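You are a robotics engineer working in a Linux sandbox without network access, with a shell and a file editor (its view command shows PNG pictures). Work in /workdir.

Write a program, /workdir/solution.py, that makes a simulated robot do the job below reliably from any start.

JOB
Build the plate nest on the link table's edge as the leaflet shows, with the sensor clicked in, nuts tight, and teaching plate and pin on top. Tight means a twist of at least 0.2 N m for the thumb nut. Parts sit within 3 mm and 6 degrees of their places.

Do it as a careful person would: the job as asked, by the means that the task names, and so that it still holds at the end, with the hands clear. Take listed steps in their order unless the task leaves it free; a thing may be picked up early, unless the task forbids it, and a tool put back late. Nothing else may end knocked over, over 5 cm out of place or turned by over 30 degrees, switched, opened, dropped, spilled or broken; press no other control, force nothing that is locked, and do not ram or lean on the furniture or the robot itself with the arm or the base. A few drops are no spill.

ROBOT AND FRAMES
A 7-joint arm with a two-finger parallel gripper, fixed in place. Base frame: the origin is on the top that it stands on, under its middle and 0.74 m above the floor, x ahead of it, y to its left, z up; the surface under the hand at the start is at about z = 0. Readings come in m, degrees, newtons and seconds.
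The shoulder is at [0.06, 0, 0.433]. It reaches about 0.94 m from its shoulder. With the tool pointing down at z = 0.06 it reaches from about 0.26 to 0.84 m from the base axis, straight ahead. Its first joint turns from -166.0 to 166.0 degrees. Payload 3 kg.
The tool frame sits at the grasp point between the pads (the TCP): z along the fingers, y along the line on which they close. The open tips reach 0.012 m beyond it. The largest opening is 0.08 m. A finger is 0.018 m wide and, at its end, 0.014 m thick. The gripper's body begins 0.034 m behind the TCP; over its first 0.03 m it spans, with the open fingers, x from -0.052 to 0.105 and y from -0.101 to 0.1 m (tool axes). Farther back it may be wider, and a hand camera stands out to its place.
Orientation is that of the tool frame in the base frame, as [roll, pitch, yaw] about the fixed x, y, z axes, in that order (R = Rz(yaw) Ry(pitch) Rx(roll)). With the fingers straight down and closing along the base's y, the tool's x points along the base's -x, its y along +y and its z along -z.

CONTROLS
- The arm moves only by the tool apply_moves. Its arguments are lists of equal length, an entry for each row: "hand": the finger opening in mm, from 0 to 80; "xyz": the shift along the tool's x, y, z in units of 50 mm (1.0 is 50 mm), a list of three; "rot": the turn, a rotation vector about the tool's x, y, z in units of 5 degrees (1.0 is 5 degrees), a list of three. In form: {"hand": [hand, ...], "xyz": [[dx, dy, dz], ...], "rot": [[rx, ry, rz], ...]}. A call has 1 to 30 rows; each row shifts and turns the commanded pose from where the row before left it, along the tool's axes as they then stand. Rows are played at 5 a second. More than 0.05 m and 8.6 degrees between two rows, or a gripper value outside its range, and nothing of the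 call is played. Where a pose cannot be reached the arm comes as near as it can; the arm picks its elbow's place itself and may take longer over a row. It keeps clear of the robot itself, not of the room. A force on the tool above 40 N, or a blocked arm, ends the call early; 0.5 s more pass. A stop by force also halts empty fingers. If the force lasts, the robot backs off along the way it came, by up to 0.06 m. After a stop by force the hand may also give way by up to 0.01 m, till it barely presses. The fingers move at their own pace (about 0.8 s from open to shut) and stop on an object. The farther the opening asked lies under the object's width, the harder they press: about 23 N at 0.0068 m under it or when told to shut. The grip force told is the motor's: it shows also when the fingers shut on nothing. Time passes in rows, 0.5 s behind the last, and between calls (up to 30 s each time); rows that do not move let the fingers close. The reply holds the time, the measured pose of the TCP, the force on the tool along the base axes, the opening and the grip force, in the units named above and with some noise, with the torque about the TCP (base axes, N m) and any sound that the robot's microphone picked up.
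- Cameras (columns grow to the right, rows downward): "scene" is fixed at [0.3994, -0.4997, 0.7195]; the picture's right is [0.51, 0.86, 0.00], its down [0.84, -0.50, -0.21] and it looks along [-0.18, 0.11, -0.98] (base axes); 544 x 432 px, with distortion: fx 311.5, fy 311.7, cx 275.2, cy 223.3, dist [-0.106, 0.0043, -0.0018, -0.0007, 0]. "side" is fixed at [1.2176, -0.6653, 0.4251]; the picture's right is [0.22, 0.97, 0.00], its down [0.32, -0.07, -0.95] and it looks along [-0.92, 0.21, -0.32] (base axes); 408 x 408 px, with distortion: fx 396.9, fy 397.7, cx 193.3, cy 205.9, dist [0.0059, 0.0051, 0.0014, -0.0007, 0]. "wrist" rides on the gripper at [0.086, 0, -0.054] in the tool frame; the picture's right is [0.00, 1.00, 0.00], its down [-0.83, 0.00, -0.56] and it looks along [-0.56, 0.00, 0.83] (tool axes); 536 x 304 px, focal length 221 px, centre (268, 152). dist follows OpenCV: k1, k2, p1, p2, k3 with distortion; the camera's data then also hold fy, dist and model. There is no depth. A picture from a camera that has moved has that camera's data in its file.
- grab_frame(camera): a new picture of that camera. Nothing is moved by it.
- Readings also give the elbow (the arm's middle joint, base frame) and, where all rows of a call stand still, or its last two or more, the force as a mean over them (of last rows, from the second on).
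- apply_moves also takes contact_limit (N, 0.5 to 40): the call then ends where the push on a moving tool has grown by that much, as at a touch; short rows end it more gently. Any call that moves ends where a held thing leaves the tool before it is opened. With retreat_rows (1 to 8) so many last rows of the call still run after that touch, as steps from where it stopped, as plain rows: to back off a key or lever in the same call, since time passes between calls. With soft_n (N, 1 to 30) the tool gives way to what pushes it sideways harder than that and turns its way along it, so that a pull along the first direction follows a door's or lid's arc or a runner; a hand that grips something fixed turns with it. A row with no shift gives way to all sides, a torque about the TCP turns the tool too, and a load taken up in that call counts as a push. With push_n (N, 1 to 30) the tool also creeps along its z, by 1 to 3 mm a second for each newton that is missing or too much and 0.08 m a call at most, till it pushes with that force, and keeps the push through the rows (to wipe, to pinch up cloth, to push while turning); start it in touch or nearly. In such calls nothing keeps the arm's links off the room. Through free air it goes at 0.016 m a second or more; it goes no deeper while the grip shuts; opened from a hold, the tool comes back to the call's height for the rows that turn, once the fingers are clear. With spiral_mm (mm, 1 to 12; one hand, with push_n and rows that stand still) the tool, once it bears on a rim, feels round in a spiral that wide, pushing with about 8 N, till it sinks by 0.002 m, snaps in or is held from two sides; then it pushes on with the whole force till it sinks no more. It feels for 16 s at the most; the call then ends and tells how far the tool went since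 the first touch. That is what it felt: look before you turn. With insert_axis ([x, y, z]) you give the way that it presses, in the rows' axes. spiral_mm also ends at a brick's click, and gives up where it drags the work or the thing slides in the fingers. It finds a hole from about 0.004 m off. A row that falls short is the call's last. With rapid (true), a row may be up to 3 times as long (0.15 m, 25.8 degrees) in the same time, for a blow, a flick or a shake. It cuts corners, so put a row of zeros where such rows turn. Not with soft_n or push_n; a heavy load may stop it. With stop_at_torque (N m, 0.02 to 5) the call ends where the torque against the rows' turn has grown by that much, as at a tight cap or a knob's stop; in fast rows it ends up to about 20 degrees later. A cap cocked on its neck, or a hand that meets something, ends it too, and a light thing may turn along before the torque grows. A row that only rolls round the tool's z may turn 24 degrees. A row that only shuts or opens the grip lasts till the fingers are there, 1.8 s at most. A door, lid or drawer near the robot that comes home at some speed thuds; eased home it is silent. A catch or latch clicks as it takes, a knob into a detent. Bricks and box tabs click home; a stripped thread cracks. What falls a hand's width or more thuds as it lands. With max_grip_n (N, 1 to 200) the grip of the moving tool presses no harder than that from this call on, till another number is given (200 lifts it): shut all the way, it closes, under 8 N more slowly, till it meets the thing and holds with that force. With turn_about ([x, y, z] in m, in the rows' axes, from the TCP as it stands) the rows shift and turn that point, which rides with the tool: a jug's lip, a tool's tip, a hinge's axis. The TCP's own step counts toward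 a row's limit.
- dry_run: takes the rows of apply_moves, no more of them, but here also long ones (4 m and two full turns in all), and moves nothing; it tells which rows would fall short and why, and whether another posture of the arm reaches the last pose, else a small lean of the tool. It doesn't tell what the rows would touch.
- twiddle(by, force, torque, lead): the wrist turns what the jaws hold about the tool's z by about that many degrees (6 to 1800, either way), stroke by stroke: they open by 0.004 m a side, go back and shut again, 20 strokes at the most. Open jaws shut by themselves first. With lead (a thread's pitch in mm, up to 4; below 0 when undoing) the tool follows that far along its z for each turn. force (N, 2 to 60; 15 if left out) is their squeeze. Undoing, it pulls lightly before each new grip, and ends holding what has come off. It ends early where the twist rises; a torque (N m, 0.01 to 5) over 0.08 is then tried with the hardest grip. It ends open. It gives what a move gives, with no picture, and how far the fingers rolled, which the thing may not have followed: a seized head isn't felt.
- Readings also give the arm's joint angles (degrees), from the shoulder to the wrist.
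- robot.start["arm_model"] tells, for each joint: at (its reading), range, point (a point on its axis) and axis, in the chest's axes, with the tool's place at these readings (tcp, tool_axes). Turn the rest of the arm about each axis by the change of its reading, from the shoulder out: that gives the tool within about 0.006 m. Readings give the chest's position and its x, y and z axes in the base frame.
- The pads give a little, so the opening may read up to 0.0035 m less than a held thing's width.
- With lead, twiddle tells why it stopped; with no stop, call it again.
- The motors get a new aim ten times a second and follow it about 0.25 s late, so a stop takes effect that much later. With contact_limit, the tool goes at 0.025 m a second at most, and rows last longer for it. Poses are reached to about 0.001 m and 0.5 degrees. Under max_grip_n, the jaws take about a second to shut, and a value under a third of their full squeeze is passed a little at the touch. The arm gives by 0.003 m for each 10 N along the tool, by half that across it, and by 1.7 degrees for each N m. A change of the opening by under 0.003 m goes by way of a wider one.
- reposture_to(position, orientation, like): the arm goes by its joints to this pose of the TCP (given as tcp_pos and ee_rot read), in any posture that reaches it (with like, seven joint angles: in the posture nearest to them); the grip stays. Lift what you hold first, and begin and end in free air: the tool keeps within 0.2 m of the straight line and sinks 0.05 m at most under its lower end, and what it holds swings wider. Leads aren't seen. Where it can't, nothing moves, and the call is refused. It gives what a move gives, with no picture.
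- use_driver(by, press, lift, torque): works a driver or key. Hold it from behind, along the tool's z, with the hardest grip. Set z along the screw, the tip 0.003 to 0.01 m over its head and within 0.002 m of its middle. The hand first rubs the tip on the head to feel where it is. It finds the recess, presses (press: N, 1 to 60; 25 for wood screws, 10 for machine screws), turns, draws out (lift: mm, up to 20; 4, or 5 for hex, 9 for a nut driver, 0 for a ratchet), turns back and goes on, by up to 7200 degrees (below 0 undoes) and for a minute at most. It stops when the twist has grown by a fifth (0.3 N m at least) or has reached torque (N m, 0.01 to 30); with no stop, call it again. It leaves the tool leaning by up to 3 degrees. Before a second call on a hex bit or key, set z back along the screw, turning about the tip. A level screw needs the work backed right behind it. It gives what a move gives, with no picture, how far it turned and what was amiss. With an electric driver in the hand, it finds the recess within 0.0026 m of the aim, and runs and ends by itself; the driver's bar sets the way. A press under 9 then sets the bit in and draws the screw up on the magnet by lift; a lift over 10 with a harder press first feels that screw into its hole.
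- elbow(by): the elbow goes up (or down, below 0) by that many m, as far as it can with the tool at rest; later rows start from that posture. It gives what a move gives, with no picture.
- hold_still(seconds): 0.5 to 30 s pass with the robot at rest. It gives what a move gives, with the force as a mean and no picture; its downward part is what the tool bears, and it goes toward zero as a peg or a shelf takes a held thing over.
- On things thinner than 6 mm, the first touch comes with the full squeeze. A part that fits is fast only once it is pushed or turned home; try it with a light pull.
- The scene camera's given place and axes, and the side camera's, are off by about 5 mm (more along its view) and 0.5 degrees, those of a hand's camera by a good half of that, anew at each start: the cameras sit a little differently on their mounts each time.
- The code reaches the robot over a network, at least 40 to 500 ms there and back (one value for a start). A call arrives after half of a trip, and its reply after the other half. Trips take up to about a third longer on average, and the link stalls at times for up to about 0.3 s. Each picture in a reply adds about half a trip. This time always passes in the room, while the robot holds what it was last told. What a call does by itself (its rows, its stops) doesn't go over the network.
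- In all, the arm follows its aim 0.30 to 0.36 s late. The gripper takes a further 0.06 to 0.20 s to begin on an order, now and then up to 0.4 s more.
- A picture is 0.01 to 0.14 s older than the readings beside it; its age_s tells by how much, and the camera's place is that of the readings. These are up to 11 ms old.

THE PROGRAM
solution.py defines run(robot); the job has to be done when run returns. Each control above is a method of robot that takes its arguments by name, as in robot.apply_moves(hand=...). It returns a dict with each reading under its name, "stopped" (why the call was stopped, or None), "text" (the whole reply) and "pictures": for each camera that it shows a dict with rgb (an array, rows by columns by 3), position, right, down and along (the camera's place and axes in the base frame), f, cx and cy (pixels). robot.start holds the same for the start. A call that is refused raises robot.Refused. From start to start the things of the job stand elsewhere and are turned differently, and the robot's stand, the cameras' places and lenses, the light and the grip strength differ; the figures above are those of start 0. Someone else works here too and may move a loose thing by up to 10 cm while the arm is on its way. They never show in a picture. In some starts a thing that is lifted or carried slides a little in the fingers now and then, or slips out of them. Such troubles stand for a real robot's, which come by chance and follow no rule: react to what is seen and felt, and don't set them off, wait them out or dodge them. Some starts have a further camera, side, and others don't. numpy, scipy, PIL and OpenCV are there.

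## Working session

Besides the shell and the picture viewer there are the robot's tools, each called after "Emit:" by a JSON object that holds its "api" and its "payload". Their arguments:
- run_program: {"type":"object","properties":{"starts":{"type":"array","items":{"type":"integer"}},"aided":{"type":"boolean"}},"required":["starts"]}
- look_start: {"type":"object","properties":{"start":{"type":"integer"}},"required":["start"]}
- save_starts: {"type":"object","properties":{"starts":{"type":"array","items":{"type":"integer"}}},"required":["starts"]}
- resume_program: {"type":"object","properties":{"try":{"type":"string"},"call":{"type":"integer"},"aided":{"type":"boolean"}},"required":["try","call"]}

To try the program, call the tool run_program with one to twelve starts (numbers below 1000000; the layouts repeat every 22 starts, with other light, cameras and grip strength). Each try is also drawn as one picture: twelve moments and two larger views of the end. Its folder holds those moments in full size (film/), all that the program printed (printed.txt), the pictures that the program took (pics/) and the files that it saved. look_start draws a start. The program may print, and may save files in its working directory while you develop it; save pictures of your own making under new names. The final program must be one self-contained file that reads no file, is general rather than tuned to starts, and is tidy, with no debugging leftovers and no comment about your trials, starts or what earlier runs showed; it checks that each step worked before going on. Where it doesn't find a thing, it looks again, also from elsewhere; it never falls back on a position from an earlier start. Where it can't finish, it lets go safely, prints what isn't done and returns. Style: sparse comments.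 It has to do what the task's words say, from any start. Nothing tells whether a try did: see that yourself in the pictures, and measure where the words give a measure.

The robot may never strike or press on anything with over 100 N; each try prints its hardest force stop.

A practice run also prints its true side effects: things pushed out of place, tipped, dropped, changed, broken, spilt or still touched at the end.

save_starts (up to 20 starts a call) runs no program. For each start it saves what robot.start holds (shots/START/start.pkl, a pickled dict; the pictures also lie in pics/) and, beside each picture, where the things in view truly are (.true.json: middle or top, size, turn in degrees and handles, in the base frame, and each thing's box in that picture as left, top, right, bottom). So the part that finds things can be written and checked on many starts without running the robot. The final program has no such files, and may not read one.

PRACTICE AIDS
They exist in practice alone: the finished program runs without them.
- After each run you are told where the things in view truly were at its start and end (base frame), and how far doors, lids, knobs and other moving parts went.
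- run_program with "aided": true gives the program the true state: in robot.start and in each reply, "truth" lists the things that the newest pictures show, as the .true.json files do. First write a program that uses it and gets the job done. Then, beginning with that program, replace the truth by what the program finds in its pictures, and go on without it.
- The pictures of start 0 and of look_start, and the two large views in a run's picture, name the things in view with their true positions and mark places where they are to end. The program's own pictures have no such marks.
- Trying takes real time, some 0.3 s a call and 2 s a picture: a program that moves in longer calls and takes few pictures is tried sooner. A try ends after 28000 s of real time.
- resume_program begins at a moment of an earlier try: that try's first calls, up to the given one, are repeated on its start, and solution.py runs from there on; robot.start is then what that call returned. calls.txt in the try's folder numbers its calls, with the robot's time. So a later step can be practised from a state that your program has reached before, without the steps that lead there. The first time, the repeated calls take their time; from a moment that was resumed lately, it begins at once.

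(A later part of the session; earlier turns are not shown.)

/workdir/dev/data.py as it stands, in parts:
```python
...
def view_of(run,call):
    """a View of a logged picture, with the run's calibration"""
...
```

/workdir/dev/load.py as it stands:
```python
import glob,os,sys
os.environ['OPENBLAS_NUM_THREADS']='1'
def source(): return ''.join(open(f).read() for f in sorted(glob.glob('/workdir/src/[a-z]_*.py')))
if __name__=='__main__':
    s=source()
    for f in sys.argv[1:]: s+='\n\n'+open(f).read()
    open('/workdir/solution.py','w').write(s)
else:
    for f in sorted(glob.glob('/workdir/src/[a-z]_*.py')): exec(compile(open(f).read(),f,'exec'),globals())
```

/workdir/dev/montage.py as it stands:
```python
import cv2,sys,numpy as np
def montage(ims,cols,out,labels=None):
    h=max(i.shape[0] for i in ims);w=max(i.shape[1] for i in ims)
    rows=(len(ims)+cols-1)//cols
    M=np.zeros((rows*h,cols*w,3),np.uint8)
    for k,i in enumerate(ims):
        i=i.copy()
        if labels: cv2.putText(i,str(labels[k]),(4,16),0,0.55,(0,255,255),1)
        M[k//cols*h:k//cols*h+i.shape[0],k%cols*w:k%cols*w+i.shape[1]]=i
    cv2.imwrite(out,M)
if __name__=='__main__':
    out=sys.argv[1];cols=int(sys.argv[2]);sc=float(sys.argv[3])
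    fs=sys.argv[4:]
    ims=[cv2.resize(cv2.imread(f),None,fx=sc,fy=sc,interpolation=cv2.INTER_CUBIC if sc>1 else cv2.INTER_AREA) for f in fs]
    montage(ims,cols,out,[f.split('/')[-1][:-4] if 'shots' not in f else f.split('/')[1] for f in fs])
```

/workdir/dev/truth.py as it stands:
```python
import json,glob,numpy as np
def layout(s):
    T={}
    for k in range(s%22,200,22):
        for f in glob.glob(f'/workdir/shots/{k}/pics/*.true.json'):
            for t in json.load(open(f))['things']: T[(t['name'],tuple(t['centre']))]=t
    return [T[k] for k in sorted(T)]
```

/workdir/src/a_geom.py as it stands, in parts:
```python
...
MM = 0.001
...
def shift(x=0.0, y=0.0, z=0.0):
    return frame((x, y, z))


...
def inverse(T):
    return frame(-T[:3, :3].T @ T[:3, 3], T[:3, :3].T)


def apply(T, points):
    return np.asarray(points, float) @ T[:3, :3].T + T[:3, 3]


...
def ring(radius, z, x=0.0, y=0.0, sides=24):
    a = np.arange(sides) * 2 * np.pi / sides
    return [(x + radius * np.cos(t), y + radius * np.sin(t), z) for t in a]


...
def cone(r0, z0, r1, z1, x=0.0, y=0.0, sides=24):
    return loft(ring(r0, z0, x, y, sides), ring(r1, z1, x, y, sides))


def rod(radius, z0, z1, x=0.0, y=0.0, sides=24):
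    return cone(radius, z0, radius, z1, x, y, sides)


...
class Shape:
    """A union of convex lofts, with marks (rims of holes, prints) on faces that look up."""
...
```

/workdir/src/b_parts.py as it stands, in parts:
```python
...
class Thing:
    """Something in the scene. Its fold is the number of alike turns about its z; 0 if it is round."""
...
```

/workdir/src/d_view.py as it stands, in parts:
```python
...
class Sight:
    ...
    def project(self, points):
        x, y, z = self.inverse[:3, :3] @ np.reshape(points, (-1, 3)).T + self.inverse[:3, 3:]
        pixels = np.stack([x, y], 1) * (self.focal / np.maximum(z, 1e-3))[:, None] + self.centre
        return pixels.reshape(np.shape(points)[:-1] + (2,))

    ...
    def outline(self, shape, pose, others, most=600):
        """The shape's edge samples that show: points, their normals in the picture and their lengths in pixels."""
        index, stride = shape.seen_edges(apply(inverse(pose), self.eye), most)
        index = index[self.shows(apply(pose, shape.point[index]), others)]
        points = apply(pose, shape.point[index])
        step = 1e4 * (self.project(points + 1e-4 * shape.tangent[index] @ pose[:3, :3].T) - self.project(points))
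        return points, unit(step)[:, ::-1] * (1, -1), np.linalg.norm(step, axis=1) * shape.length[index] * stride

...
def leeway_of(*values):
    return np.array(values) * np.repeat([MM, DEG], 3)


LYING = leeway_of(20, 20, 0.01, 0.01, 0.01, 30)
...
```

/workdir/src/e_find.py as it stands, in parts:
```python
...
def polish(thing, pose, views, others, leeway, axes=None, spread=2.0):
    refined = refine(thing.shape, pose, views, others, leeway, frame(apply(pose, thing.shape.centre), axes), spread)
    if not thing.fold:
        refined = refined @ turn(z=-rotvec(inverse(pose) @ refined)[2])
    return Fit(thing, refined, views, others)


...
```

View /workdir/view/top.png

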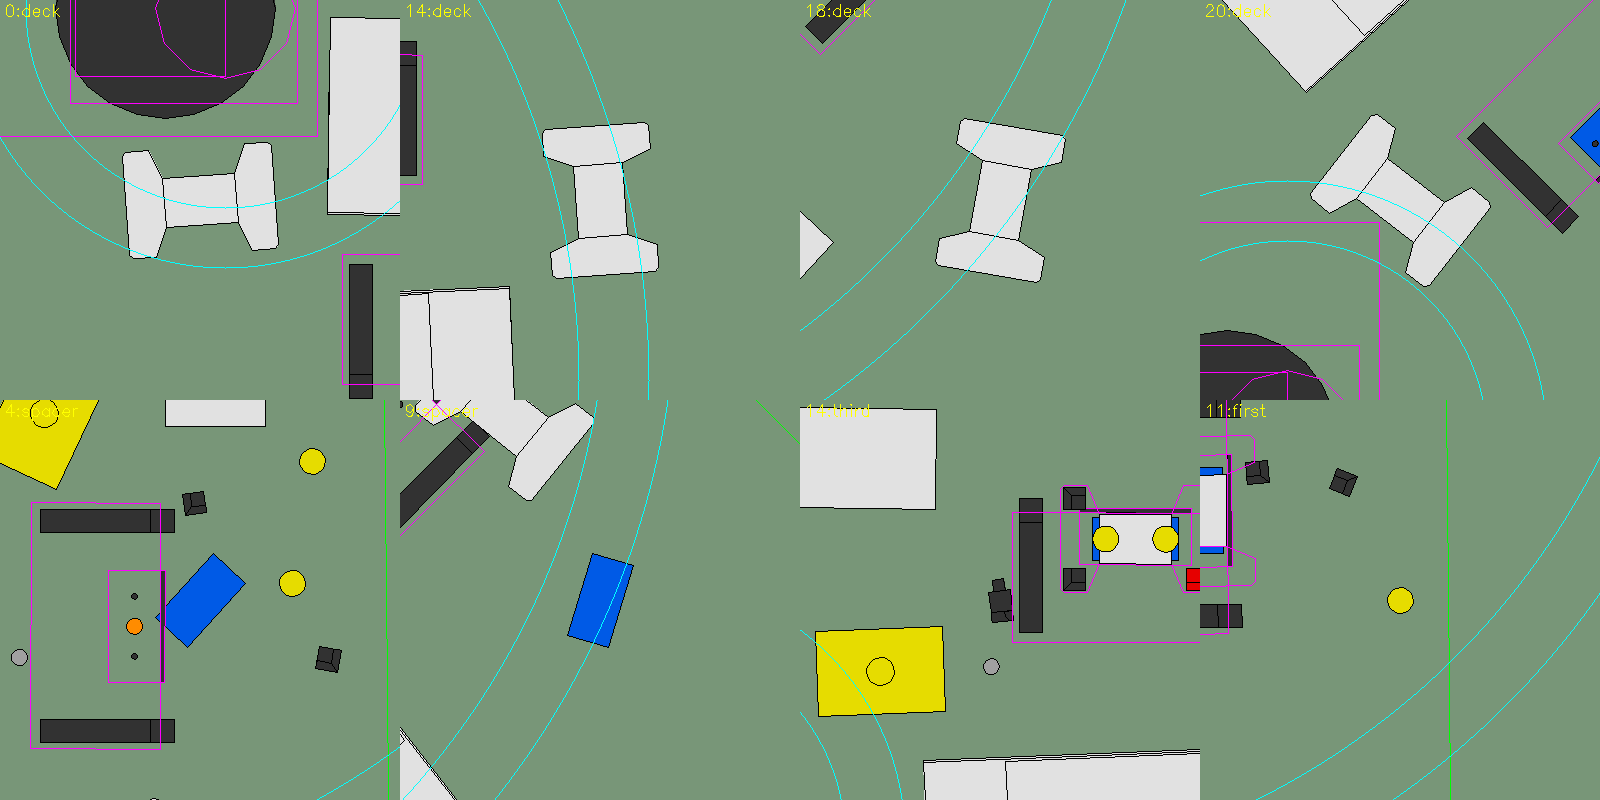

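```bash
cd /workdir && for k in hover "at " grip seat base; do echo "== $k"; grep -h -E "^\[[0-9]+\] $k" runs/017_start{3,9,19,0}/notes.txt | grep -v "deck e0.7" | cut -c1-175 | awk 'NR<=34'; done
```

```text
== hover
[43] hover first black guide e0.56 c0.98 px370 at [374.6 463.2   0. ] up1.00 [0.3 0.2 0. ]
[57] hover sensor e0.29 c0.78 px160 at [317.5 593.9   0. ] up1.00 [-0.3  0.3  0. ]
[73] hover spacer e0.00 c0.00 px597 at [395.4 269.3   0. ] up1.00 [-6.1 -4.6 -0. ]
[79] hover spacer e0.73 c0.98 px599 at [492.4 296.2  -0. ] up1.00 [-0. -0. -0.]
[88] hover spacer e0.78 c0.98 px606 at [494.4 296.3  -0. ] up1.00 [ 2.   0.2 -0. ]
[104] hover deck e0.80 c0.68 px1376 at [289.5  89.6  -0. ] up1.00 [ 0.5  1.  -0. ]
[121] hover first nut e0.54 c0.97 px209 at [428.5 588.3  -0. ] up1.00 [ 1.4  0.3 -0. ]
[193] hover second nut e0.45 c0.97 px211 at [435.3 378.   -0. ] up1.00 [-0.5 -0.8 -0. ]
[264] hover red guide e0.54 c0.96 px361 at [443.3 504.9  -0. ] up1.00 [ 0.2  0.6 -0. ]
[280] hover first black guide e0.46 c0.97 px406 at [480.2 160.   -0. ] up1.00 [ 0.2 -0.  -0. ]
[296] hover second black guide e0.57 c0.93 px307 at [263.5 758.4   0. ] up1.00 [ 0.3 -0.2 -0. ]
[310] hover third black guide e0.55 c0.87 px236 at [501.9 722.8  -0. ] up1.00 [ 0.8  0.9 -0. ]
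[327] hover plate e0.61 c0.96 px1049 at [171.6 630.6  -0. ] up1.00 [-0.5  1.1 -0. ]
[342] hover pin e0.26 c0.44 px228 at [482.7 651.3   0. ] up1.00 [-0.4  0.7 -0. ]
[21] hover sensor e0.29 c0.90 px201 at [308.6  58.8  -0. ] up1.00 [-2.3  2.  -0. ]
[39] hover spacer e0.66 c0.97 px614 at [ 822.8 -322.6   -0. ] up1.00 [-0.3 -1.6 -0. ]
[46] hover spacer e0.65 c0.97 px586 at [ 726.2 -324.2   -0. ] up1.00 [ 2.5 -1.2 -0. ]
[49] hover spacer e0.74 c0.98 px610 at [ 726.5 -324.3   -0. ] up1.00 [ 0.3 -0.1 -0. ]
[85] hover deck e0.80 c0.13 px1107 at [ 726.8 -137.    -0. ] up1.00 [-0.  -0.2 -0. ]
[22] hover sensor e0.29 c0.88 px145 at [ 328.1 -263.    -0. ] up1.00 [-1.6 -0.1  0. ]
[38] hover sensor e0.35 c0.91 px157 at [ 349.9 -400.1   41.9] up1.00 [-0.1 -0.3 -0. ]
[55] hover spacer e0.75 c0.98 px591 at [ 502.3 -606.    -0. ] up1.00 [1.4 0.3 0. ]
[86] hover first nut e0.36 c0.96 px210 at [ 529.8 -185.6    0. ] up1.00 [-1.8  0.9 -0. ]
[158] hover second nut e0.39 c0.97 px208 at [ 464.3 -494.3   -0. ] up1.00 [ 0.2 -0.3  0. ]
[230] hover red guide e0.58 c0.98 px356 at [ 225.8 -209.4   -0. ] up1.00 [-0.2 -0.  -0. ]
[246] hover first black guide e0.55 c0.98 px380 at [ 460.6 -338.7    0. ] up1.00 [ 0.2  0.7 -0. ]
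[263] hover second black guide e0.53 c0.98 px382 at [ 339.2 -212.1   -0. ] up1.00 [-0.4 -0.4 -0. ]
[278] hover third black guide e0.49 c0.98 px358 at [ 420.3 -591.3   -0. ] up1.00 [-0.2 -0.3 -0. ]
[294] hover plate e0.71 c0.97 px1027 at [ 266.6 -104.4    0. ] up1.00 [-0.4 -0.5 -0. ]
[310] hover pin e0.10 c0.47 px228 at [ 469.  -268.4   -0. ] up1.00 [-5.8  2.1 -0. ]
[327] hover pin e0.20 c0.40 px226 at [ 475.8 -270.3    0. ] up1.00 [ 0.1 -0.1 -0. ]
[345] hover pin e0.02 c0.14 px228 at [ 508.  -398.6    0. ] up1.00 [8.  1.1 0. ]
[20] hover first nut e0.37 c0.96 px170 at [ 366.2 -392.4   -0. ] up1.00 [-0.1  0.2 -0. ]
[29] hover sensor e0.46 c0.92 px204 at [ 728.1 -307.2    0. ] up1.00 [ 0.1 -0.2  0. ]
== at 
[45] at first black guide e0.52 c0.98 px1063 at [374.6 463.2  -0.7] up1.00 [-0.1  0.1 -0.7]
[59] at sensor e0.33 c0.71 px347 at [ 3.18e+02  5.94e+02 -3.00e-01] up1.00 [ 0.5  0.1 -0.3]
[81] at spacer e0.69 c0.98 px1406 at [492.1 296.2  -0.5] up1.00 [-0.3 -0.  -0.5]
[90] at spacer e0.72 c0.98 px1399 at [494.1 296.5  -0.6] up1.00 [-0.2  0.2 -0.6]
[123] at first nut e0.50 c0.99 px550 at [ 4.286e+02  5.887e+02 -4.000e-01] up1.00 [ 0.1  0.4 -0.4]
[195] at second nut e0.34 c0.97 px540 at [4.353e+02 3.778e+02 1.000e-01] up1.00 [-0.1 -0.2  0.1]
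[266] at red guide e0.60 c0.97 px836 at [ 4.431e+02  5.049e+02 -3.000e-01] up1.00 [-0.3  0.1 -0.3]
[282] at first black guide e0.51 c0.99 px1093 at [ 4.807e+02  1.600e+02 -2.000e-01] up1.00 [ 0.4 -0.1 -0.2]
[298] at second black guide e0.64 c0.97 px779 at [ 2.634e+02  7.588e+02 -2.000e-01] up1.00 [-0.1  0.4 -0.2]
[312] at third black guide e0.61 c0.78 px324 at [ 5.020e+02  7.237e+02 -4.000e-01] up1.00 [ 0.1  0.9 -0.4]
[329] at plate e0.65 c0.98 px2518 at [ 1.714e+02  6.305e+02 -2.000e-01] up1.00 [-0.2 -0.1 -0.2]
[344] at pin e0.40 c0.55 px617 at [ 4.828e+02  6.515e+02 -3.000e-01] up1.00 [ 0.1  0.2 -0.3]
[23] at sensor e0.41 c0.92 px551 at [308.9  59.2  -0.5] up1.00 [ 0.3  0.4 -0.5]
[51] at spacer e0.68 c0.95 px1413 at [ 7.271e+02 -3.242e+02 -3.000e-01] up1.00 [ 0.5  0.1 -0.3]
[24] at sensor e0.25 c0.71 px251 at [ 3.283e+02 -2.631e+02  1.000e-01] up1.00 [ 0.2 -0.1  0.1]
[40] at sensor e0.31 c0.97 px425 at [ 350.2 -400.1   42. ] up1.00 [0.3 0.  0.1]
[57] at spacer e0.58 c0.94 px1471 at [ 5.018e+02 -6.056e+02 -5.000e-01] up1.00 [-0.5  0.4 -0.5]
[73] at deck e0.60 c0.73 px3852 at [ 2.534e+02 -6.274e+02 -4.000e-01] up1.00 [-0.1  0.  -0.4]
[88] at first nut e0.33 c0.99 px534 at [ 5.303e+02 -1.856e+02 -2.000e-01] up1.00 [ 0.5  0.1 -0.2]
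[160] at second nut e0.29 c0.98 px536 at [ 4.641e+02 -4.944e+02  1.000e-01] up1.00 [-0.2 -0.1  0.1]
[232] at red guide e0.55 c0.98 px834 at [ 226.2 -209.3   -0.3] up1.00 [ 0.3  0.1 -0.3]
[248] at first black guide e0.48 c0.99 px1024 at [ 4.607e+02 -3.383e+02 -4.000e-01] up1.00 [ 0.   0.4 -0.4]
[265] at second black guide e0.52 c0.99 px1054 at [ 339.4 -212.5   -0.4] up1.00 [ 0.1 -0.4 -0.4]
[280] at third black guide e0.55 c0.99 px840 at [ 4.208e+02 -5.913e+02 -2.000e-01] up1.00 [ 0.5 -0.  -0.2]
[296] at plate e0.64 c0.99 px2446 at [ 266.3 -104.5   -0.4] up1.00 [-0.3 -0.1 -0.4]
[329] at pin e0.35 c0.58 px607 at [ 4.762e+02 -2.701e+02 -1.000e-01] up1.00 [ 0.4  0.2 -0.1]
[22] at first nut e0.39 c0.96 px227 at [ 3.661e+02 -3.923e+02 -3.000e-01] up1.00 [-0.1  0.1 -0.3]
[31] at sensor e0.46 c0.95 px552 at [ 7.281e+02 -3.075e+02 -4.000e-01] up1.00 [-0.  -0.3 -0.4]
[48] at spacer e0.75 c0.96 px1403 at [  58.7 -309.7   -0.5] up1.00 [ 0.4 -0.2 -0.5]
[140] at first nut e0.35 c0.99 px562 at [ 3.212e+02 -4.883e+02 -1.000e-01] up1.00 [ 0.   0.4 -0.1]
[214] at second nut e0.36 c0.99 px542 at [ 2.030e+02 -4.868e+02  1.000e-01] up1.00 [-0.   0.1  0.1]
[288] at red guide e0.59 c0.98 px999 at [ 6.222e+02 -5.347e+02 -1.000e-01] up1.00 [ 0.1 -0.1 -0.1]
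[305] at first black guide e0.57 c0.98 px965 at [ 4.258e+02 -5.239e+02 -1.000e-01] up1.00 [ 0.  -0.  -0.1]
[327] at second black guide e0.38 c0.99 px797 at [ 553.9 -571.5   10.1] up-0.00 [ 0.3  0.  -0.8]
== grip
[51] grip  e0.46 c0.98 px667 at [477.9 159.2  28.3] up1.00 [0.1, 0.3, -0.0, -0.2, -0.1, -0.6] loose e0.46 [0.1, 0.3, -0.1, -0.2, -0.8, -0.5]
[65] grip SLID e0.27 c0.93 px268 at [300.4 449.9  72.2] up1.00 [-0.4, -0.1, -0.0, -0.1, -1.0, -0.0] loose e0.38 [-0.2, -0.0, -0.6, -0.0, -3.1, -0.0]
[95] grip  e0.68 c0.86 px800 at [299.4 449.9 111.8] up1.00 [0.2, 0.1, 0.0, -0.1, 0.2, 0.0] loose e0.68 [0.3, 0.1, 0.0, -0.1, 0.2, 0.0]
[111] grip SLID e0.18 c0.37 px1928 at [299.4 450.9 111.2] up1.00 [-0.1, 0.1, -0.0, -0.4, -1.4, -0.4] loose e0.69 [-0.8, 0.2, 5.3, 0.0, -0.5, -0.0]
[113] grip  e0.70 c0.29 px1933 at [299.3 450.8 102.9] up1.00 [-0.0, 0.0, 0.0, -0.0, 0.0, -0.0] loose e0.70 [-0.0, 0.0, 0.0, -0.0, 0.0, -0.0]
[128] grip  e0.44 c0.96 px335 at [299.3 420.3 111.8] up1.00 [-0.1, 0.2, 0.2, -0.3, 0.7, -0.0] loose e0.49 [-1.6, 0.2, 1.2, -0.0, 0.6, -0.0]
[200] grip SLID e0.45 c0.95 px329 at [299.  480.9 111.7] up1.00 [-0.9, 0.0, 0.1, 0.2, 0.9, -0.0] loose e0.60 [-3.0, 0.2, 1.5, 0.1, 0.8, -0.0]
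[202] grip  e0.60 c0.95 px326 at [299.4 480.5 103.7] up1.00 [0.0, 0.0, -0.0, -0.0, 0.1, 0.0] loose e0.60 [0.1, 0.0, -0.0, -0.1, 0.2, 0.0]
[272] grip  e0.46 c0.96 px486 at [259.5 387.6  99.4] up1.00 [0.2, 0.0, 0.1, 0.1, 0.7, 0.7] loose e0.47 [0.1, 0.0, 0.2, 0.1, 1.0, 0.6]
[288] grip  e0.43 c0.98 px688 at [259.7 511.  100.5] up1.00 [0.1, 0.1, -0.0, 0.4, 0.4, -0.0] loose e0.43 [0.2, 0.1, -0.1, 0.4, 0.5, -0.1]
[302] grip  e0.32 c0.98 px403 at [339.3 511.8  99.8] up1.00 [-0.4, 0.0, 0.1, 0.6, 0.4, -0.2] loose e0.34 [-0.8, 0.0, 0.3, 0.6, 0.8, -0.4]
[317] grip  e0.43 c0.96 px390 at [339.9 388.8 100. ] up1.00 [0.1, 0.1, -0.2, -0.5, -0.1, 0.2] loose e0.45 [0.4, -0.0, -0.6, -0.5, -1.3, 0.5]
[334] grip  e0.70 c0.97 px1472 at [299.6 449.8 131.3] up1.00 [-0.0, 0.2, 0.0, 0.2, -0.1, 0.4] loose e0.70 [-0.0, 0.2, 0.0, 0.2, -0.1, 0.4]
[348] grip  e0.34 c0.58 px294 at [299.7 450.1 150.8] up1.00 [0.0, 0.1, 0.0, 0.2, -0.5, 0.0] loose e0.38 [-3.5, 0.2, 1.9, 0.1, 4.8, -0.0]
[29] grip SLID e0.24 c0.94 px273 at [ 601.1 -104.8   72.5] up1.00 [0.2, -0.0, -0.0, -0.1, -0.5, -0.0] loose e0.38 [-5.2, -0.1, 2.4, 0.4, 0.6, 0.0]
[31] grip  e0.31 c0.96 px261 at [ 600.8 -105.2   62.8] up1.00 [0.2, -0.0, -0.0, 0.0, 0.2, 0.0] loose e0.31 [0.2, 0.1, 0.0, 0.3, 0.7, -0.0]
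[56] grip  e0.57 c0.97 px778 at [ 600.7 -105.8  112. ] up1.00 [0.0, -0.1, -0.0, 0.4, -0.0, -0.5] loose e0.57 [0.0, -0.1, -0.0, 0.3, -0.1, -0.5]
[30] grip  e0.30 c0.91 px288 at [ 349.5 -400.1   71.9] up1.00 [-0.1, 0.2, -0.0, 0.1, -0.1, 0.0] loose e0.32 [-2.3, -0.1, 1.7, -0.3, -1.4, -0.0]
[45] grip SLID e0.15 c0.96 px339 at [ 349.2 -399.4   71.6] up1.00 [0.1, -0.1, 0.0, 0.0, -0.1, -0.0] loose e0.32 [-3.8, -0.1, -0.0, 0.2, 0.6, 0.0]
[47] grip  e0.30 c0.98 px333 at [ 349.2 -399.1   64.4] up1.00 [0.1, 0.0, -0.0, -0.0, 0.2, 0.0] loose e0.31 [0.7, 0.0, -0.3, -0.1, 0.4, 0.0]
[62] grip  e0.59 c0.98 px855 at [ 349.9 -399.7  112. ] up1.00 [-0.5, -0.1, -0.1, 0.2, 0.1, 0.0] loose e0.59 [-0.5, -0.0, -0.1, 0.2, 0.1, 0.0]
[78] grip  e0.64 c0.57 px2188 at [ 349.8 -399.1  112. ] up1.00 [0.2, -0.0, -0.1, -0.1, -0.1, -0.0] loose e0.64 [0.2, -0.0, -0.1, -0.1, -0.1, -0.0]
[93] grip SLID e0.38 c0.96 px331 at [ 351.2 -429.1  112.1] up1.00 [-0.9, 0.0, 0.1, -0.0, 0.4, -0.0] loose e0.50 [-2.6, 0.1, 1.6, -0.2, 1.7, 0.0]
[95] grip  e0.52 c0.96 px322 at [ 351.  -429.6  104.3] up1.00 [0.0, -0.0, -0.0, -0.1, -0.1, 0.0] loose e0.52 [0.1, -0.0, -0.1, -0.1, -0.1, 0.0]
[165] grip SLID e0.18 c0.90 px329 at [ 349.9 -370.   112.2] up1.00 [0.3, -0.2, -0.0, -0.0, -0.6, -0.0] loose e0.52 [-3.7, 0.1, 1.6, -0.0, 1.4, 0.0]
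[167] grip  e0.52 c0.95 px323 at [ 350.4 -369.5  104.7] up1.00 [-0.0, -0.0, 0.0, -0.0, 0.0, 0.0] loose e0.52 [-0.0, -0.0, 0.0, -0.0, 0.0, 0.0]
[238] grip  e0.50 c0.96 px478 at [ 309.1 -461.1  100.6] up1.00 [-0.0, -0.1, 0.1, 0.1, 0.7, -0.3] loose e0.50 [0.6, 0.1, -0.5, 0.4, 0.2, -0.7]
[254] grip  e0.33 c0.98 px653 at [ 309.2 -337.9   99.9] up1.00 [-0.2, 0.1, 0.0, 0.0, -0.6, -0.2] loose e0.34 [-1.4, 0.1, 0.3, -0.2, -1.3, -0.7]
[270] grip  e0.50 c0.98 px648 at [ 390.1 -338.1   99.5] up1.00 [-0.2, 0.1, 0.0, -0.1, -0.3, -0.1] loose e0.51 [-0.5, 0.1, 0.1, -0.1, -0.9, -0.1]
[285] grip  e0.48 c0.98 px483 at [ 389.7 -461.1   99.6] up1.00 [-0.3, 0.1, -0.1, 0.1, 0.2, -0.2] loose e0.50 [-0.2, 0.1, -0.2, 0.1, 0.4, -0.2]
[302] grip  e0.67 c0.98 px1414 at [ 349.9 -399.4  131.5] up1.00 [0.1, 0.0, -0.5, -0.0, -0.1, 0.0] loose e0.67 [0.1, 0.0, -0.5, -0.0, -0.1, 0.0]
[334] grip SLID e0.18 c0.56 px280 at [ 349.8 -399.2  151. ] up1.00 [0.1, 0.0, 0.1, -0.0, -0.6, 0.0] loose e0.26 [0.6, 0.0, -1.6, -0.3, -9.2, -0.0]
[335] grip  e0.28 c0.64 px303 at [ 353.  -399.1  153. ] up0.99 [0.0, -0.0, -0.0, -0.1, 0.1, -0.0] loose e0.29 [-0.5, 0.0, 0.4, 0.1, 2.6, 0.0]
[338] grip  e0.13 c0.58 px303 at [ 499.9 -399.6   31.1] up1.00 [-0.0, 0.0, -0.1, 0.0, 0.1, 0.0] loose e0.10 [-8.7, -0.1, 1.6, 0.2, -13.3, 0.1]
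== seat
[70] seat sensor e0.34 c0.91 px166 at [299.9 450.2  42.9] up1.00 [ 0.2  0.  -2. ] 0.5
[100] seat spacer e0.66 c0.97 px483 at [299.3 449.7  51.6] up1.00 [-0.4 -0.4 -0.2] 0.2
[133] seat first nut e0.46 c0.97 px221 at [299.9 420.2  85.6] up1.00 [ 0.2  0.1 -0.3] 0.7
[189] seat first nut e0.43 c0.96 px223 at [299.6 420.1  79.2] up1.00 [-0.1 -0.  -0.6] 0.5
[207] seat second nut e0.53 c0.97 px218 at [299.7 480.2  85.5] up1.00 [ 0.1  0.1 -0.4] 0.9
[261] seat second nut e0.40 c0.96 px228 at [299.5 479.9  79.9] up1.00 [-0.1 -0.2  0. ] 0.8
[277] seat red guide e0.61 c0.97 px280 at [259.1 388.9  67.2] up1.00 [-0.4  0.3 -0.6] 1.1
[293] seat first black guide e0.49 c0.97 px386 at [259.  511.7  67.4] up1.00 [-0.3  0.3 -0.4] 0.1
[307] seat second black guide e0.45 c0.97 px274 at [340.  511.3  67.1] up1.00 [ 0.2 -0.2 -0.7] 1.2
[322] seat third black guide e0.49 c0.97 px253 at [339.4 388.8  68.3] up1.00 [-0.6  0.1  0.5] 0.7
[339] seat plate e0.53 c0.96 px1078 at [298.9 451.  101.5] up1.00 [-0.8  0.8  0.5] 1.6
[353] seat pin e0.15 c0.65 px167 at [299.4 450.  109.4] up1.00 [-0.3 -0.1 -3.3] 0.6
[36] seat sensor e0.36 c0.89 px173 at [ 600.9 -106.1   44. ] up1.00 [ 0.  -0.1 -0.9] 0.0
[61] seat spacer e0.58 c0.96 px494 at [ 601.4 -106.7   51.7] up1.00 [ 0.6 -0.7 -0.1] 0.3
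[35] seat sensor e0.35 c0.89 px160 at [ 349.9 -399.8   41.9] up1.00 [ 0.1 -0.  -3. ] 0.3
[52] seat sensor e0.34 c0.94 px172 at [ 349.9 -399.9   43.1] up1.00 [ 0.  -0.1 -1.8] 0.3
[67] seat spacer e0.55 c0.93 px544 at [ 349.2 -400.    51.9] up1.00 [-0.6 -0.2  0.1] 0.6
[83] seat deck e0.69 c0.76 px1567 at [ 349.9 -400.3   70. ] up1.00 [ 0.  -0.5  0.1] 0.3
[100] seat first nut e0.41 c0.97 px217 at [ 349.9 -429.9   85.2] up1.00 [ 0.1 -0.1 -0.6] 0.5
[154] seat first nut e0.55 c0.95 px228 at [ 350.  -429.7   80.3] up1.00 [0.3 0.1 0.5] 1.0
[172] seat second nut e0.40 c0.97 px213 at [ 350.1 -370.    85.6] up1.00 [ 0.1 -0.2 -0.3] 0.7
[226] seat second nut e0.55 c0.97 px227 at [ 349.9 -369.6   79.7] up1.00 [-0.   0.2 -0.1] 1.1
[243] seat red guide e0.41 c0.97 px369 at [ 309.7 -461.4   67.9] up1.00 [ 0.3 -0.4  0.1] 1.7
[259] seat first black guide e0.50 c0.97 px375 at [ 309.4 -338.2   67.5] up1.00 [-0.5  0.1 -0.3] 0.8
[275] seat second black guide e0.51 c0.97 px365 at [ 390.2 -338.5   67.4] up1.00 [-0.1  0.  -0.5] 0.5
[290] seat third black guide e0.59 c0.97 px375 at [ 390.1 -460.8   67.9] up1.00 [0.2 0.6 0.1] 0.9
[307] seat plate e0.60 c0.97 px1022 at [ 350.6 -400.1  101.1] up1.00 [ 0.8 -0.2  0.1] 0.5
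[43] seat sensor e0.40 c0.91 px171 at [ 300.1 -349.8   43.3] up1.00 [-0.1  0.2 -1.6] 0.4
[60] seat spacer e0.55 c0.95 px479 at [ 300.  -349.3   50.9] up1.00 [-0.2  0.7 -0.9] 0.5
[131] seat deck e0.86 c0.79 px1632 at [ 299.9 -350.    69.4] up1.00 [-0.3 -0.1 -0.4] 0.1
[150] seat first nut e0.51 c0.97 px222 at [ 270.2 -350.    85.8] up1.00 [ 0.  -0.  -0.1] 1.3
[208] seat first nut e0.42 c0.97 px228 at [ 270.1 -350.    79.8] up1.00 [-0.2  0.   0. ] 0.4
[224] seat second nut e0.53 c0.97 px222 at [ 330.2 -350.    85.3] up1.00 [ 0.  -0.  -0.6] 0.9
[282] seat second nut e0.43 c0.97 px228 at [ 330.1 -349.9   79.8] up1.00 [-0.1  0.1  0. ] 0.2
== base
[65] base link table e0.71 c0.80 px1687 at [299.6 450.5  -0.8] up1.00 [-0.1  0.4 -0.9]
[95] base link table e0.67 c0.82 px880 at [299.6 450.5  -1. ] up1.00 [-0.1  0.4 -1. ]
[111] base link table e0.71 c0.90 px258 at [299.3 450.5  -0.8] up1.00 [-0.4  0.3 -0.8]
[113] base link table e0.75 c0.89 px248 at [299.1 450.2  -0.9] up1.00 [-0.7  0.1 -0.9]
[128] base link table e0.58 c0.89 px893 at [299.4 450.4  -0.7] up1.00 [-0.3  0.3 -0.7]
[200] base link table e0.74 c0.87 px511 at [299.8 450.8  -1. ] up1.00 [ 0.1  0.7 -1. ]
[202] base link table e0.75 c0.86 px490 at [299.7 450.4  -1. ] up1.00 [-0.   0.3 -1. ]
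[302] base deck e0.67 c0.25 px1125 at [299.6 450.6  69.4] up1.00 [-0.1  0.5 -0.4]
[317] base deck e0.64 c0.52 px975 at [299.  450.4  69.6] up1.00 [-0.7  0.3 -0.2]
[334] base deck e0.42 c0.00 px628 at [299.7 450.5  69.8] up1.00 [ 0.   0.4 -0. ]
[348] base plate e0.43 c0.97 px957 at [299.6 450.8 101.1] up1.00 [-0.1  0.7  0.1]
[29] base link table e0.63 c0.88 px1281 at [ 6.011e+02 -1.062e+02 -5.000e-01] up1.00 [ 0.2 -0.2 -0.5]
[31] base link table e0.64 c0.91 px1312 at [ 6.010e+02 -1.062e+02 -4.000e-01] up1.00 [ 0.2 -0.1 -0.4]
[56] base link table e0.66 c0.85 px858 at [ 601.2 -106.6   -0.9] up1.00 [ 0.3 -0.6 -0.9]
[30] base link table e0.62 c0.83 px1254 at [ 3.503e+02 -4.001e+02 -2.000e-01] up1.00 [ 0.4 -0.3 -0.2]
[45] base link table e0.62 c0.85 px1458 at [ 3.501e+02 -3.999e+02 -1.000e-01] up1.00 [ 0.2 -0.2 -0.1]
[47] base link table e0.63 c0.89 px1529 at [ 3.502e+02 -3.999e+02 -2.000e-01] up1.00 [ 0.3 -0.1 -0.2]
[62] base link table e0.57 c0.90 px806 at [ 349.8 -400.1   -0.7] up1.00 [-0.1 -0.4 -0.7]
[78] base link table e0.76 c0.86 px195 at [ 349.6 -400.5   -0.7] up1.00 [-0.2 -0.7 -0.7]
[93] base link table e0.57 c0.90 px1001 at [ 350.5 -400.     0. ] up1.00 [ 0.6 -0.2 -0. ]
[95] base link table e0.64 c0.90 px997 at [ 350.3 -400.1   -0. ] up1.00 [ 0.4 -0.3 -0. ]
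[165] base link table e0.47 c0.90 px946 at [ 3.498e+02 -3.997e+02  3.000e-01] up1.00 [-0.   0.   0.3]
[167] base link table e0.52 c0.93 px965 at [ 350.  -399.9    0.4] up1.00 [ 0.1 -0.1  0.3]
[302] base deck e0.50 c0.00 px469 at [ 350.  -399.9   69.2] up1.00 [ 0.1 -0.1 -0.6]
[334] base plate e0.62 c0.97 px1068 at [ 350.5 -400.   101.3] up1.00 [ 0.7 -0.2  0.3]
[38] base link table e0.64 c0.73 px1279 at [ 300.3 -349.6   -0.6] up1.00 [ 0.1  0.3 -0.5]
[53] base link table e0.68 c0.76 px816 at [ 300.6 -349.7   -0.6] up1.00 [ 0.4  0.2 -0.6]
[55] base link table e0.69 c0.74 px816 at [ 300.2 -349.8   -0.7] up1.00 [-0.   0.2 -0.6]
[126] base link table e0.74 c0.70 px255 at [ 300.3 -349.5   -0.7] up1.00 [ 0.   0.4 -0.7]
[145] base link table e0.73 c0.94 px709 at [ 300.6 -349.5   -0.7] up1.00 [ 0.4  0.4 -0.6]
[219] base link table e0.63 c0.91 px384 at [ 3.001e+02 -3.500e+02 -1.000e-01] up1.00 [-0.1 -0.1 -0.1]
[333] base deck e0.63 c0.01 px754 at [ 299.7 -349.2   70. ] up1.00 [-0.5  0.8  0.2]
[380] base deck e0.66 c0.64 px274 at [ 299.3 -349.9   69.5] up1.00 [-0.9  0.1 -0.3]
[396] base plate e0.61 c0.97 px993 at [ 300.1 -349.9  100.3] up1.00 [-0.1  0.1 -0.7]
```

```bash
cd /workdir && for s in 3 9 19 0; do echo "== $s"; grep -h -E "PLAN (sensor|.* nut|pin)|grip|press|gap" runs/017_start$s/notes.txt | awk '/PLAN/{p=1} /PLAN/&&!/sensor|nut|pin/{p=0} {if(p)print}' | cut -c1-170 | awk '/PLAN/{n=0} {n++; if(n<=5)print}' | sed -E 's/px[0-9]+ at \[[^]]*\] up[-0-9.]+//'; done
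```

```text
== 3
[55] PLAN sensor 0.9 (0, 0, 0)
[60] gap 14.6 44.6
[65] grip SLID e0.27 c0.93  [-0.4, -0.1, -0.0, -0.1, -1.0, -0.0] loose e0.38 [-0.2, -0.0, -0.6, -0.0, -3.1, -0.0]
[67] press [ 0.4 -0.3  1.5] ['snap']
[91] gap 43.8 43.9
[118] PLAN first nut 0.3 (0, 0, 0)
[124] gap 26.3 44.0
[128] grip  e0.44 c0.96  [-0.1, 0.2, 0.2, -0.3, 0.7, -0.0] loose e0.49 [-1.6, 0.2, 1.2, -0.0, 0.6, -0.0]
[130] press [0.  0.6 0.4] []
[189] PLAN second nut 0.4 (0, 0, 0)
[196] gap 25.9 43.6
[200] grip SLID e0.45 c0.95  [-0.9, 0.0, 0.1, 0.2, 0.9, -0.0] loose e0.60 [-3.0, 0.2, 1.5, 0.1, 0.8, -0.0]
[202] grip  e0.60 c0.95  [0.0, 0.0, -0.0, -0.0, 0.1, 0.0] loose e0.60 [0.1, 0.0, -0.0, -0.1, 0.2, 0.0]
[204] press [-0.4  1.5 -0.3] []
[339] PLAN pin 0.8 (0, 0, 0)
[345] gap 15.1 44.0
[348] grip  e0.34 c0.58  [0.0, 0.1, 0.0, 0.2, -0.5, 0.0] loose e0.38 [-3.5, 0.2, 1.9, 0.1, 4.8, -0.0]
[350] press [-1.8 -1.  -0.7] []
[353] PLAN pin inf None
[371] PLAN pin inf None
[373] PLAN pin inf None
[375] PLAN pin inf None
[377] PLAN pin inf None
[379] PLAN pin inf None
[381] PLAN pin inf None
[383] PLAN pin inf None
[385] PLAN pin inf None
[387] PLAN pin inf None
[389] PLAN pin inf None
[391] PLAN pin inf None
[393] PLAN pin inf None
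== 9
[18] PLAN sensor 1.0 (0, 5, 0)
[24] gap 15.2 41.1
[29] grip SLID e0.24 c0.94  [0.2, -0.0, -0.0, -0.1, -0.5, -0.0] loose e0.38 [-5.2, -0.1, 2.4, 0.4, 0.6, 0.0]
[31] grip  e0.31 c0.96  [0.2, -0.0, -0.0, 0.0, 0.2, 0.0] loose e0.31 [0.2, 0.1, 0.0, 0.3, 0.7, -0.0]
[33] press [ 3.6 -2.1 -2.4] ['snap']
== 19
[19] PLAN sensor 1.7 (0, 5, 0)
[25] gap 14.9 33.4
[30] grip  e0.30 c0.91  [-0.1, 0.2, -0.0, 0.1, -0.1, 0.0] loose e0.32 [-2.3, -0.1, 1.7, -0.3, -1.4, -0.0]
[32] press [ 0.1 -0.1  0.7] ['snap']
[35] PLAN sensor 0.7 (0, 0, 0)
[41] gap 15.5 33.0
[45] grip SLID e0.15 c0.96  [0.1, -0.1, 0.0, 0.0, -0.1, -0.0] loose e0.32 [-3.8, -0.1, -0.0, 0.2, 0.6, 0.0]
[47] grip  e0.30 c0.98  [0.1, 0.0, -0.0, -0.0, 0.2, 0.0] loose e0.31 [0.7, 0.0, -0.3, -0.1, 0.4, 0.0]
[49] press [ 1.7 -4.1 -2.5] ['snap']
[83] PLAN first nut 0.3 (0, 0, 0)
[89] gap 26.3 32.7
[93] grip SLID e0.38 c0.96  [-0.9, 0.0, 0.1, -0.0, 0.4, -0.0] loose e0.50 [-2.6, 0.1, 1.6, -0.2, 1.7, 0.0]
[95] grip  e0.52 c0.96  [0.0, -0.0, -0.0, -0.1, -0.1, 0.0] loose e0.52 [0.1, -0.0, -0.1, -0.1, -0.1, 0.0]
[97] press [ 2.1 -0.4 -1.7] []
[154] PLAN second nut 0.4 (0, 0, 0)
[161] gap 26.1 33.4
[165] grip SLID e0.18 c0.90  [0.3, -0.2, -0.0, -0.0, -0.6, -0.0] loose e0.52 [-3.7, 0.1, 1.6, -0.0, 1.4, 0.0]
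[167] grip  e0.52 c0.95  [-0.0, -0.0, 0.0, -0.0, 0.0, 0.0] loose e0.52 [-0.0, -0.0, 0.0, -0.0, 0.0, 0.0]
[169] press [ 2.3 -0.6 -1.2] []
[307] PLAN pin 0.5 (0, 0, 0)
[324] PLAN pin 0.5 (0, 0, 0)
[330] gap 15.2 32.8
[334] grip SLID e0.18 c0.56  [0.1, 0.0, 0.1, -0.0, -0.6, 0.0] loose e0.26 [0.6, 0.0, -1.6, -0.3, -9.2, -0.0]
[335] grip  e0.28 c0.64  [0.0, -0.0, -0.0, -0.1, 0.1, -0.0] loose e0.29 [-0.5, 0.0, 0.4, 0.1, 2.6, 0.0]
[338] grip  e0.13 c0.58  [-0.0, 0.0, -0.1, 0.0, 0.1, 0.0] loose e0.10 [-8.7, -0.1, 1.6, 0.2, -13.3, 0.1]
[342] PLAN pin 1.1 (0, 0, 0)
[386] PLAN pin inf None
[390] PLAN pin inf None
[404] PLAN pin inf None
[406] PLAN pin inf None
[408] PLAN pin inf None
[410] PLAN pin inf None
[412] PLAN pin inf None
[414] PLAN pin inf None
[416] PLAN pin inf None
[418] PLAN pin inf None
== 0
[26] PLAN sensor 0.4 (0, 0, 0)
[32] gap 15.5 23.5
[38] grip  e0.36 c0.98  [-0.1, -0.0, 0.0, -0.1, -0.4, 0.0] loose e0.37 [-4.0, 0.3, 3.0, 0.1, 2.4, 0.0]
[40] press [ 0.6 -0.2  0.4] ['snap']
[49] gap 43.9 23.2
[135] PLAN first nut 0.5 (0, 0, 0)
[141] gap 26.3 23.2
[145] grip  e0.46 c0.94  [-0.9, -0.1, 0.1, 0.3, 0.8, -0.0] loose e0.48 [-1.2, -0.1, 0.3, 0.2, 0.9, -0.0]
[147] press [ 1.3 -0.2  0.6] []
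[208] PLAN second nut 0.4 (0, 0, 0)
[215] gap 26.0 22.6
[219] grip  e0.49 c0.94  [-1.1, -0.1, 0.2, 0.1, 0.9, 0.0] loose e0.56 [-2.4, -0.1, 1.1, -0.0, 0.7, 0.0]
[221] press [0.6 0.  0.3] []
[289] gap 21.7 23.3
[385] PLAN pin 0.9 (0, 0, 0)
[392] gap 15.6 23.3
[396] grip  e0.34 c0.57  [0.1, 0.0, 0.1, -0.1, -0.6, 0.0] loose e0.33 [-1.4, -0.0, 0.7, -0.1, -0.5, 0.0]
[398] press [-0.4 -0.6 -0.2] []
```

```bash
cd /workdir && cat > dev/t12.py <<'E'
from data import *
from montage import montage
D=[('017_start3',(121,123),(428.6,588.7)),('017_start3',(193,195),(435.3,377.8)),('017_start19',(86,88),(530.3,-185.6)),('017_start19',(158,160),(464.1,-494.4)),('017_start0',(140,),(321.2,-488.3)),('017_start0',(214,),(203,-486.8))]
V=[([view_of(r,c) for c in cs],shift(p[0]*MM,p[1]*MM,0)) for r,cs,p in D]
def make(r,top,low,hub,hole): 
    t=Thing('nut',Shape([rod(r,low,top),rod(hub,0,low)],[ring(hole,top,sides=16)],2.0),'yellow',0);return t
def score(P,show=False):
    t=make(*P);out=[]
    for vs,T in V:
        for v in vs:
            f=polish(t,T,[v],[],LYING,spread=2.5);out.append(f.edge)
    if show: print(np.round(out,2))
    return np.mean(out)
P=np.array([12.9,16.6,3.5,9,3.1]);best=score(P,True)
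for st in (.4,.2,.1):
  for rep in range(2):
    for i in range(5):
        for s in (-1,1):
            while True:
                Q=P.copy();Q[i]+=s*st*(1 if i in(0,4) else 2);q=score(Q)
                if q>best+.001: P,best=Q,q
                else: break
  print(P,best)
score(P,True)
ims=[]
t=make(*P)
for vs,T in V[:4]:
    v=vs[-1];f=polish(t,T,[v],[],LYING,spread=2.5);c=v.project(apply(f.pose,[t.shape.centre]))[0];lo=(c-40).astype(int)
    im=cv2.resize(v.image[lo[1]:lo[1]+80,lo[0]:lo[0]+80,::-1].clip(0,255).astype('u1'),(400,400),interpolation=cv2.INTER_CUBIC)
    for p in v.project(v.outline(t.shape,f.pose,[])[0]): cv2.circle(im,tuple(((p-lo+.5)*5).astype(int).tolist()),1,(0,0,255),-1)
    ims.append(im)
montage(ims,4,'view/m.png',['']*4)
E
python3 dev/t12.py
```

```text
[0.54 0.41 0.45 0.25 0.37 0.3  0.4  0.22 0.3  0.23]
[12.5 16.6  3.5  9.   3.1] 0.4309022686145297
[12.3 16.6  3.5  8.6  3.1] 0.45870043245050607
[12.3 16.8  3.5  8.4  3.1] 0.4616478975161358
[0.59 0.46 0.46 0.4  0.44 0.46 0.45 0.39 0.47 0.5 ]
```

View /workdir/view/m.png

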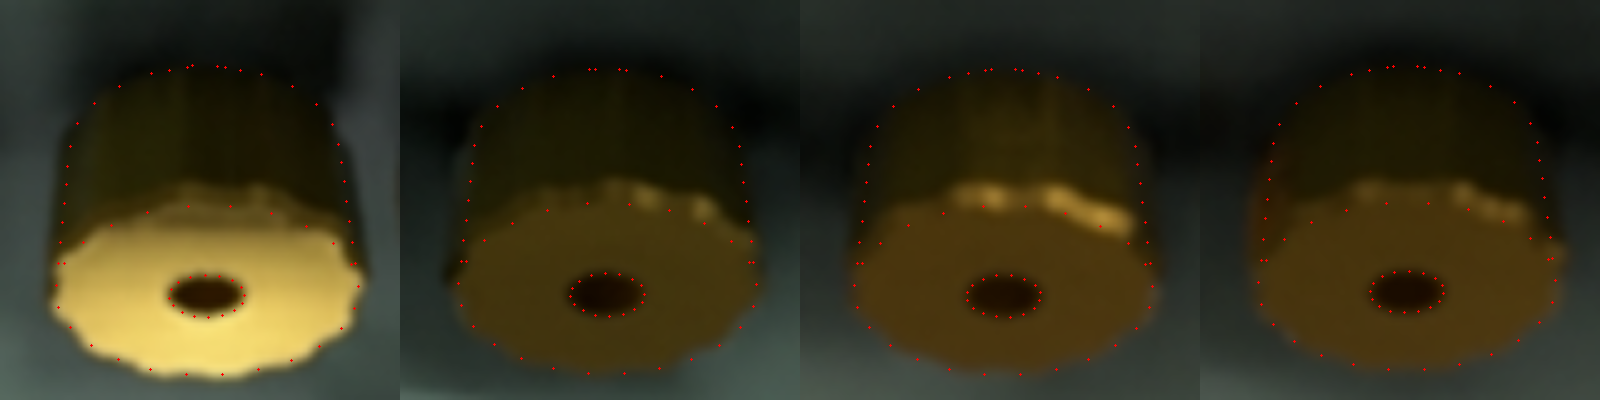

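```bash
cd /workdir && cat > dev/t12.py <<'E'
from data import *
D=[('017_start3',(121,123),(428.6,588.7)),('017_start3',(193,195),(435.3,377.8)),('017_start19',(86,88),(530.3,-185.6)),('017_start19',(158,160),(464.1,-494.4)),('017_start0',(140,),(321.2,-488.3)),('017_start0',(214,),(203,-486.8))]
V=[([view_of(r,c) for c in cs],shift(p[0]*MM,p[1]*MM,0)) for r,cs,p in D]
H=[('017_start3',128,(299.3,420.3,111.8)),('017_start3',200,(299.,480.9,111.7)),('017_start19',93,(351.2,-429.1,112.1)),('017_start19',165,(349.9,-370,112.2))]
H=[(view_of(r,c),shift(*np.array(p)*MM)) for r,c,p in H]
for name,solids in dict(rod=[rod(12.3,3.5,16.8)],taper=[cone(12.9,3.5,12.3,16.7)],taper2=[cone(12.7,3.5,12.4,16.6)],cham=[rod(12.9,3.5,15.6),cone(12.9,15.6,12.1,16.7)],cham2=[rod(12.7,3.5,15.4),cone(12.7,15.4,12.2,16.7)]).items():
    t=Thing('nut',Shape(solids+[rod(8.8,0,3.5)],[ring(3.1,16.7,sides=16)],2.0),'yellow',0)
    print(name,np.round([polish(t,T,[v],[],LYING,spread=2.5).edge for vs,T in V for v in vs],2))
    for v,T in H:
        f=polish(t,T,[v],[],leeway_of(5,5,5,.5,.5,.1),spread=3);print('   ',f'{f.edge:.2f}',((inverse(v.tool)@f.pose-inverse(v.tool)@T)[:3,3]/MM).round(1),end='')
    print()
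E
python3 dev/t12.py
```

```text
rod [0.59 0.46 0.45 0.39 0.44 0.45 0.44 0.39 0.47 0.5 ]
    0.47 [ 0.3 -0.2  0. ]    0.56 [-0.6  0.2  0.5]    0.49 [0.1 0.  0.4]    0.47 [-2.3  0.2  0.7]
taper [0.59 0.47 0.43 0.38 0.45 0.38 0.42 0.2  0.43 0.46]
    0.53 [-0.7 -0.2  0.5]    0.58 [-1.8  0.2  1.1]    0.53 [-1.4 -0.   1.2]    0.57 [-3.8  0.2  1.5]
taper2 [0.61 0.47 0.45 0.38 0.45 0.42 0.44 0.2  0.45 0.49]
    0.54 [-0.7 -0.3  0.4]    0.64 [-1.5  0.2  0.9]    0.59 [-0.9  0.   0.9]    0.60 [-3.2  0.2  1.1]
cham [0.52 0.4  0.48 0.38 0.46 0.41 0.45 0.32 0.4  0.42]
    0.40 [-0.6 -0.2  0.3]    0.41 [-1.8  0.1  1. ]    0.41 [-1.4  0.   1.2]    0.40 [-2.1  0.2  0.6]
cham2 [0.57 0.45 0.45 0.37 0.47 0.43 0.45 0.3  0.45 0.48]
    0.51 [-0.1 -0.2  0.1]    0.58 [-1.4  0.1  0.8]    0.55 [-0.9 -0.   0.9]    0.53 [-3.2  0.2  1.2]
```

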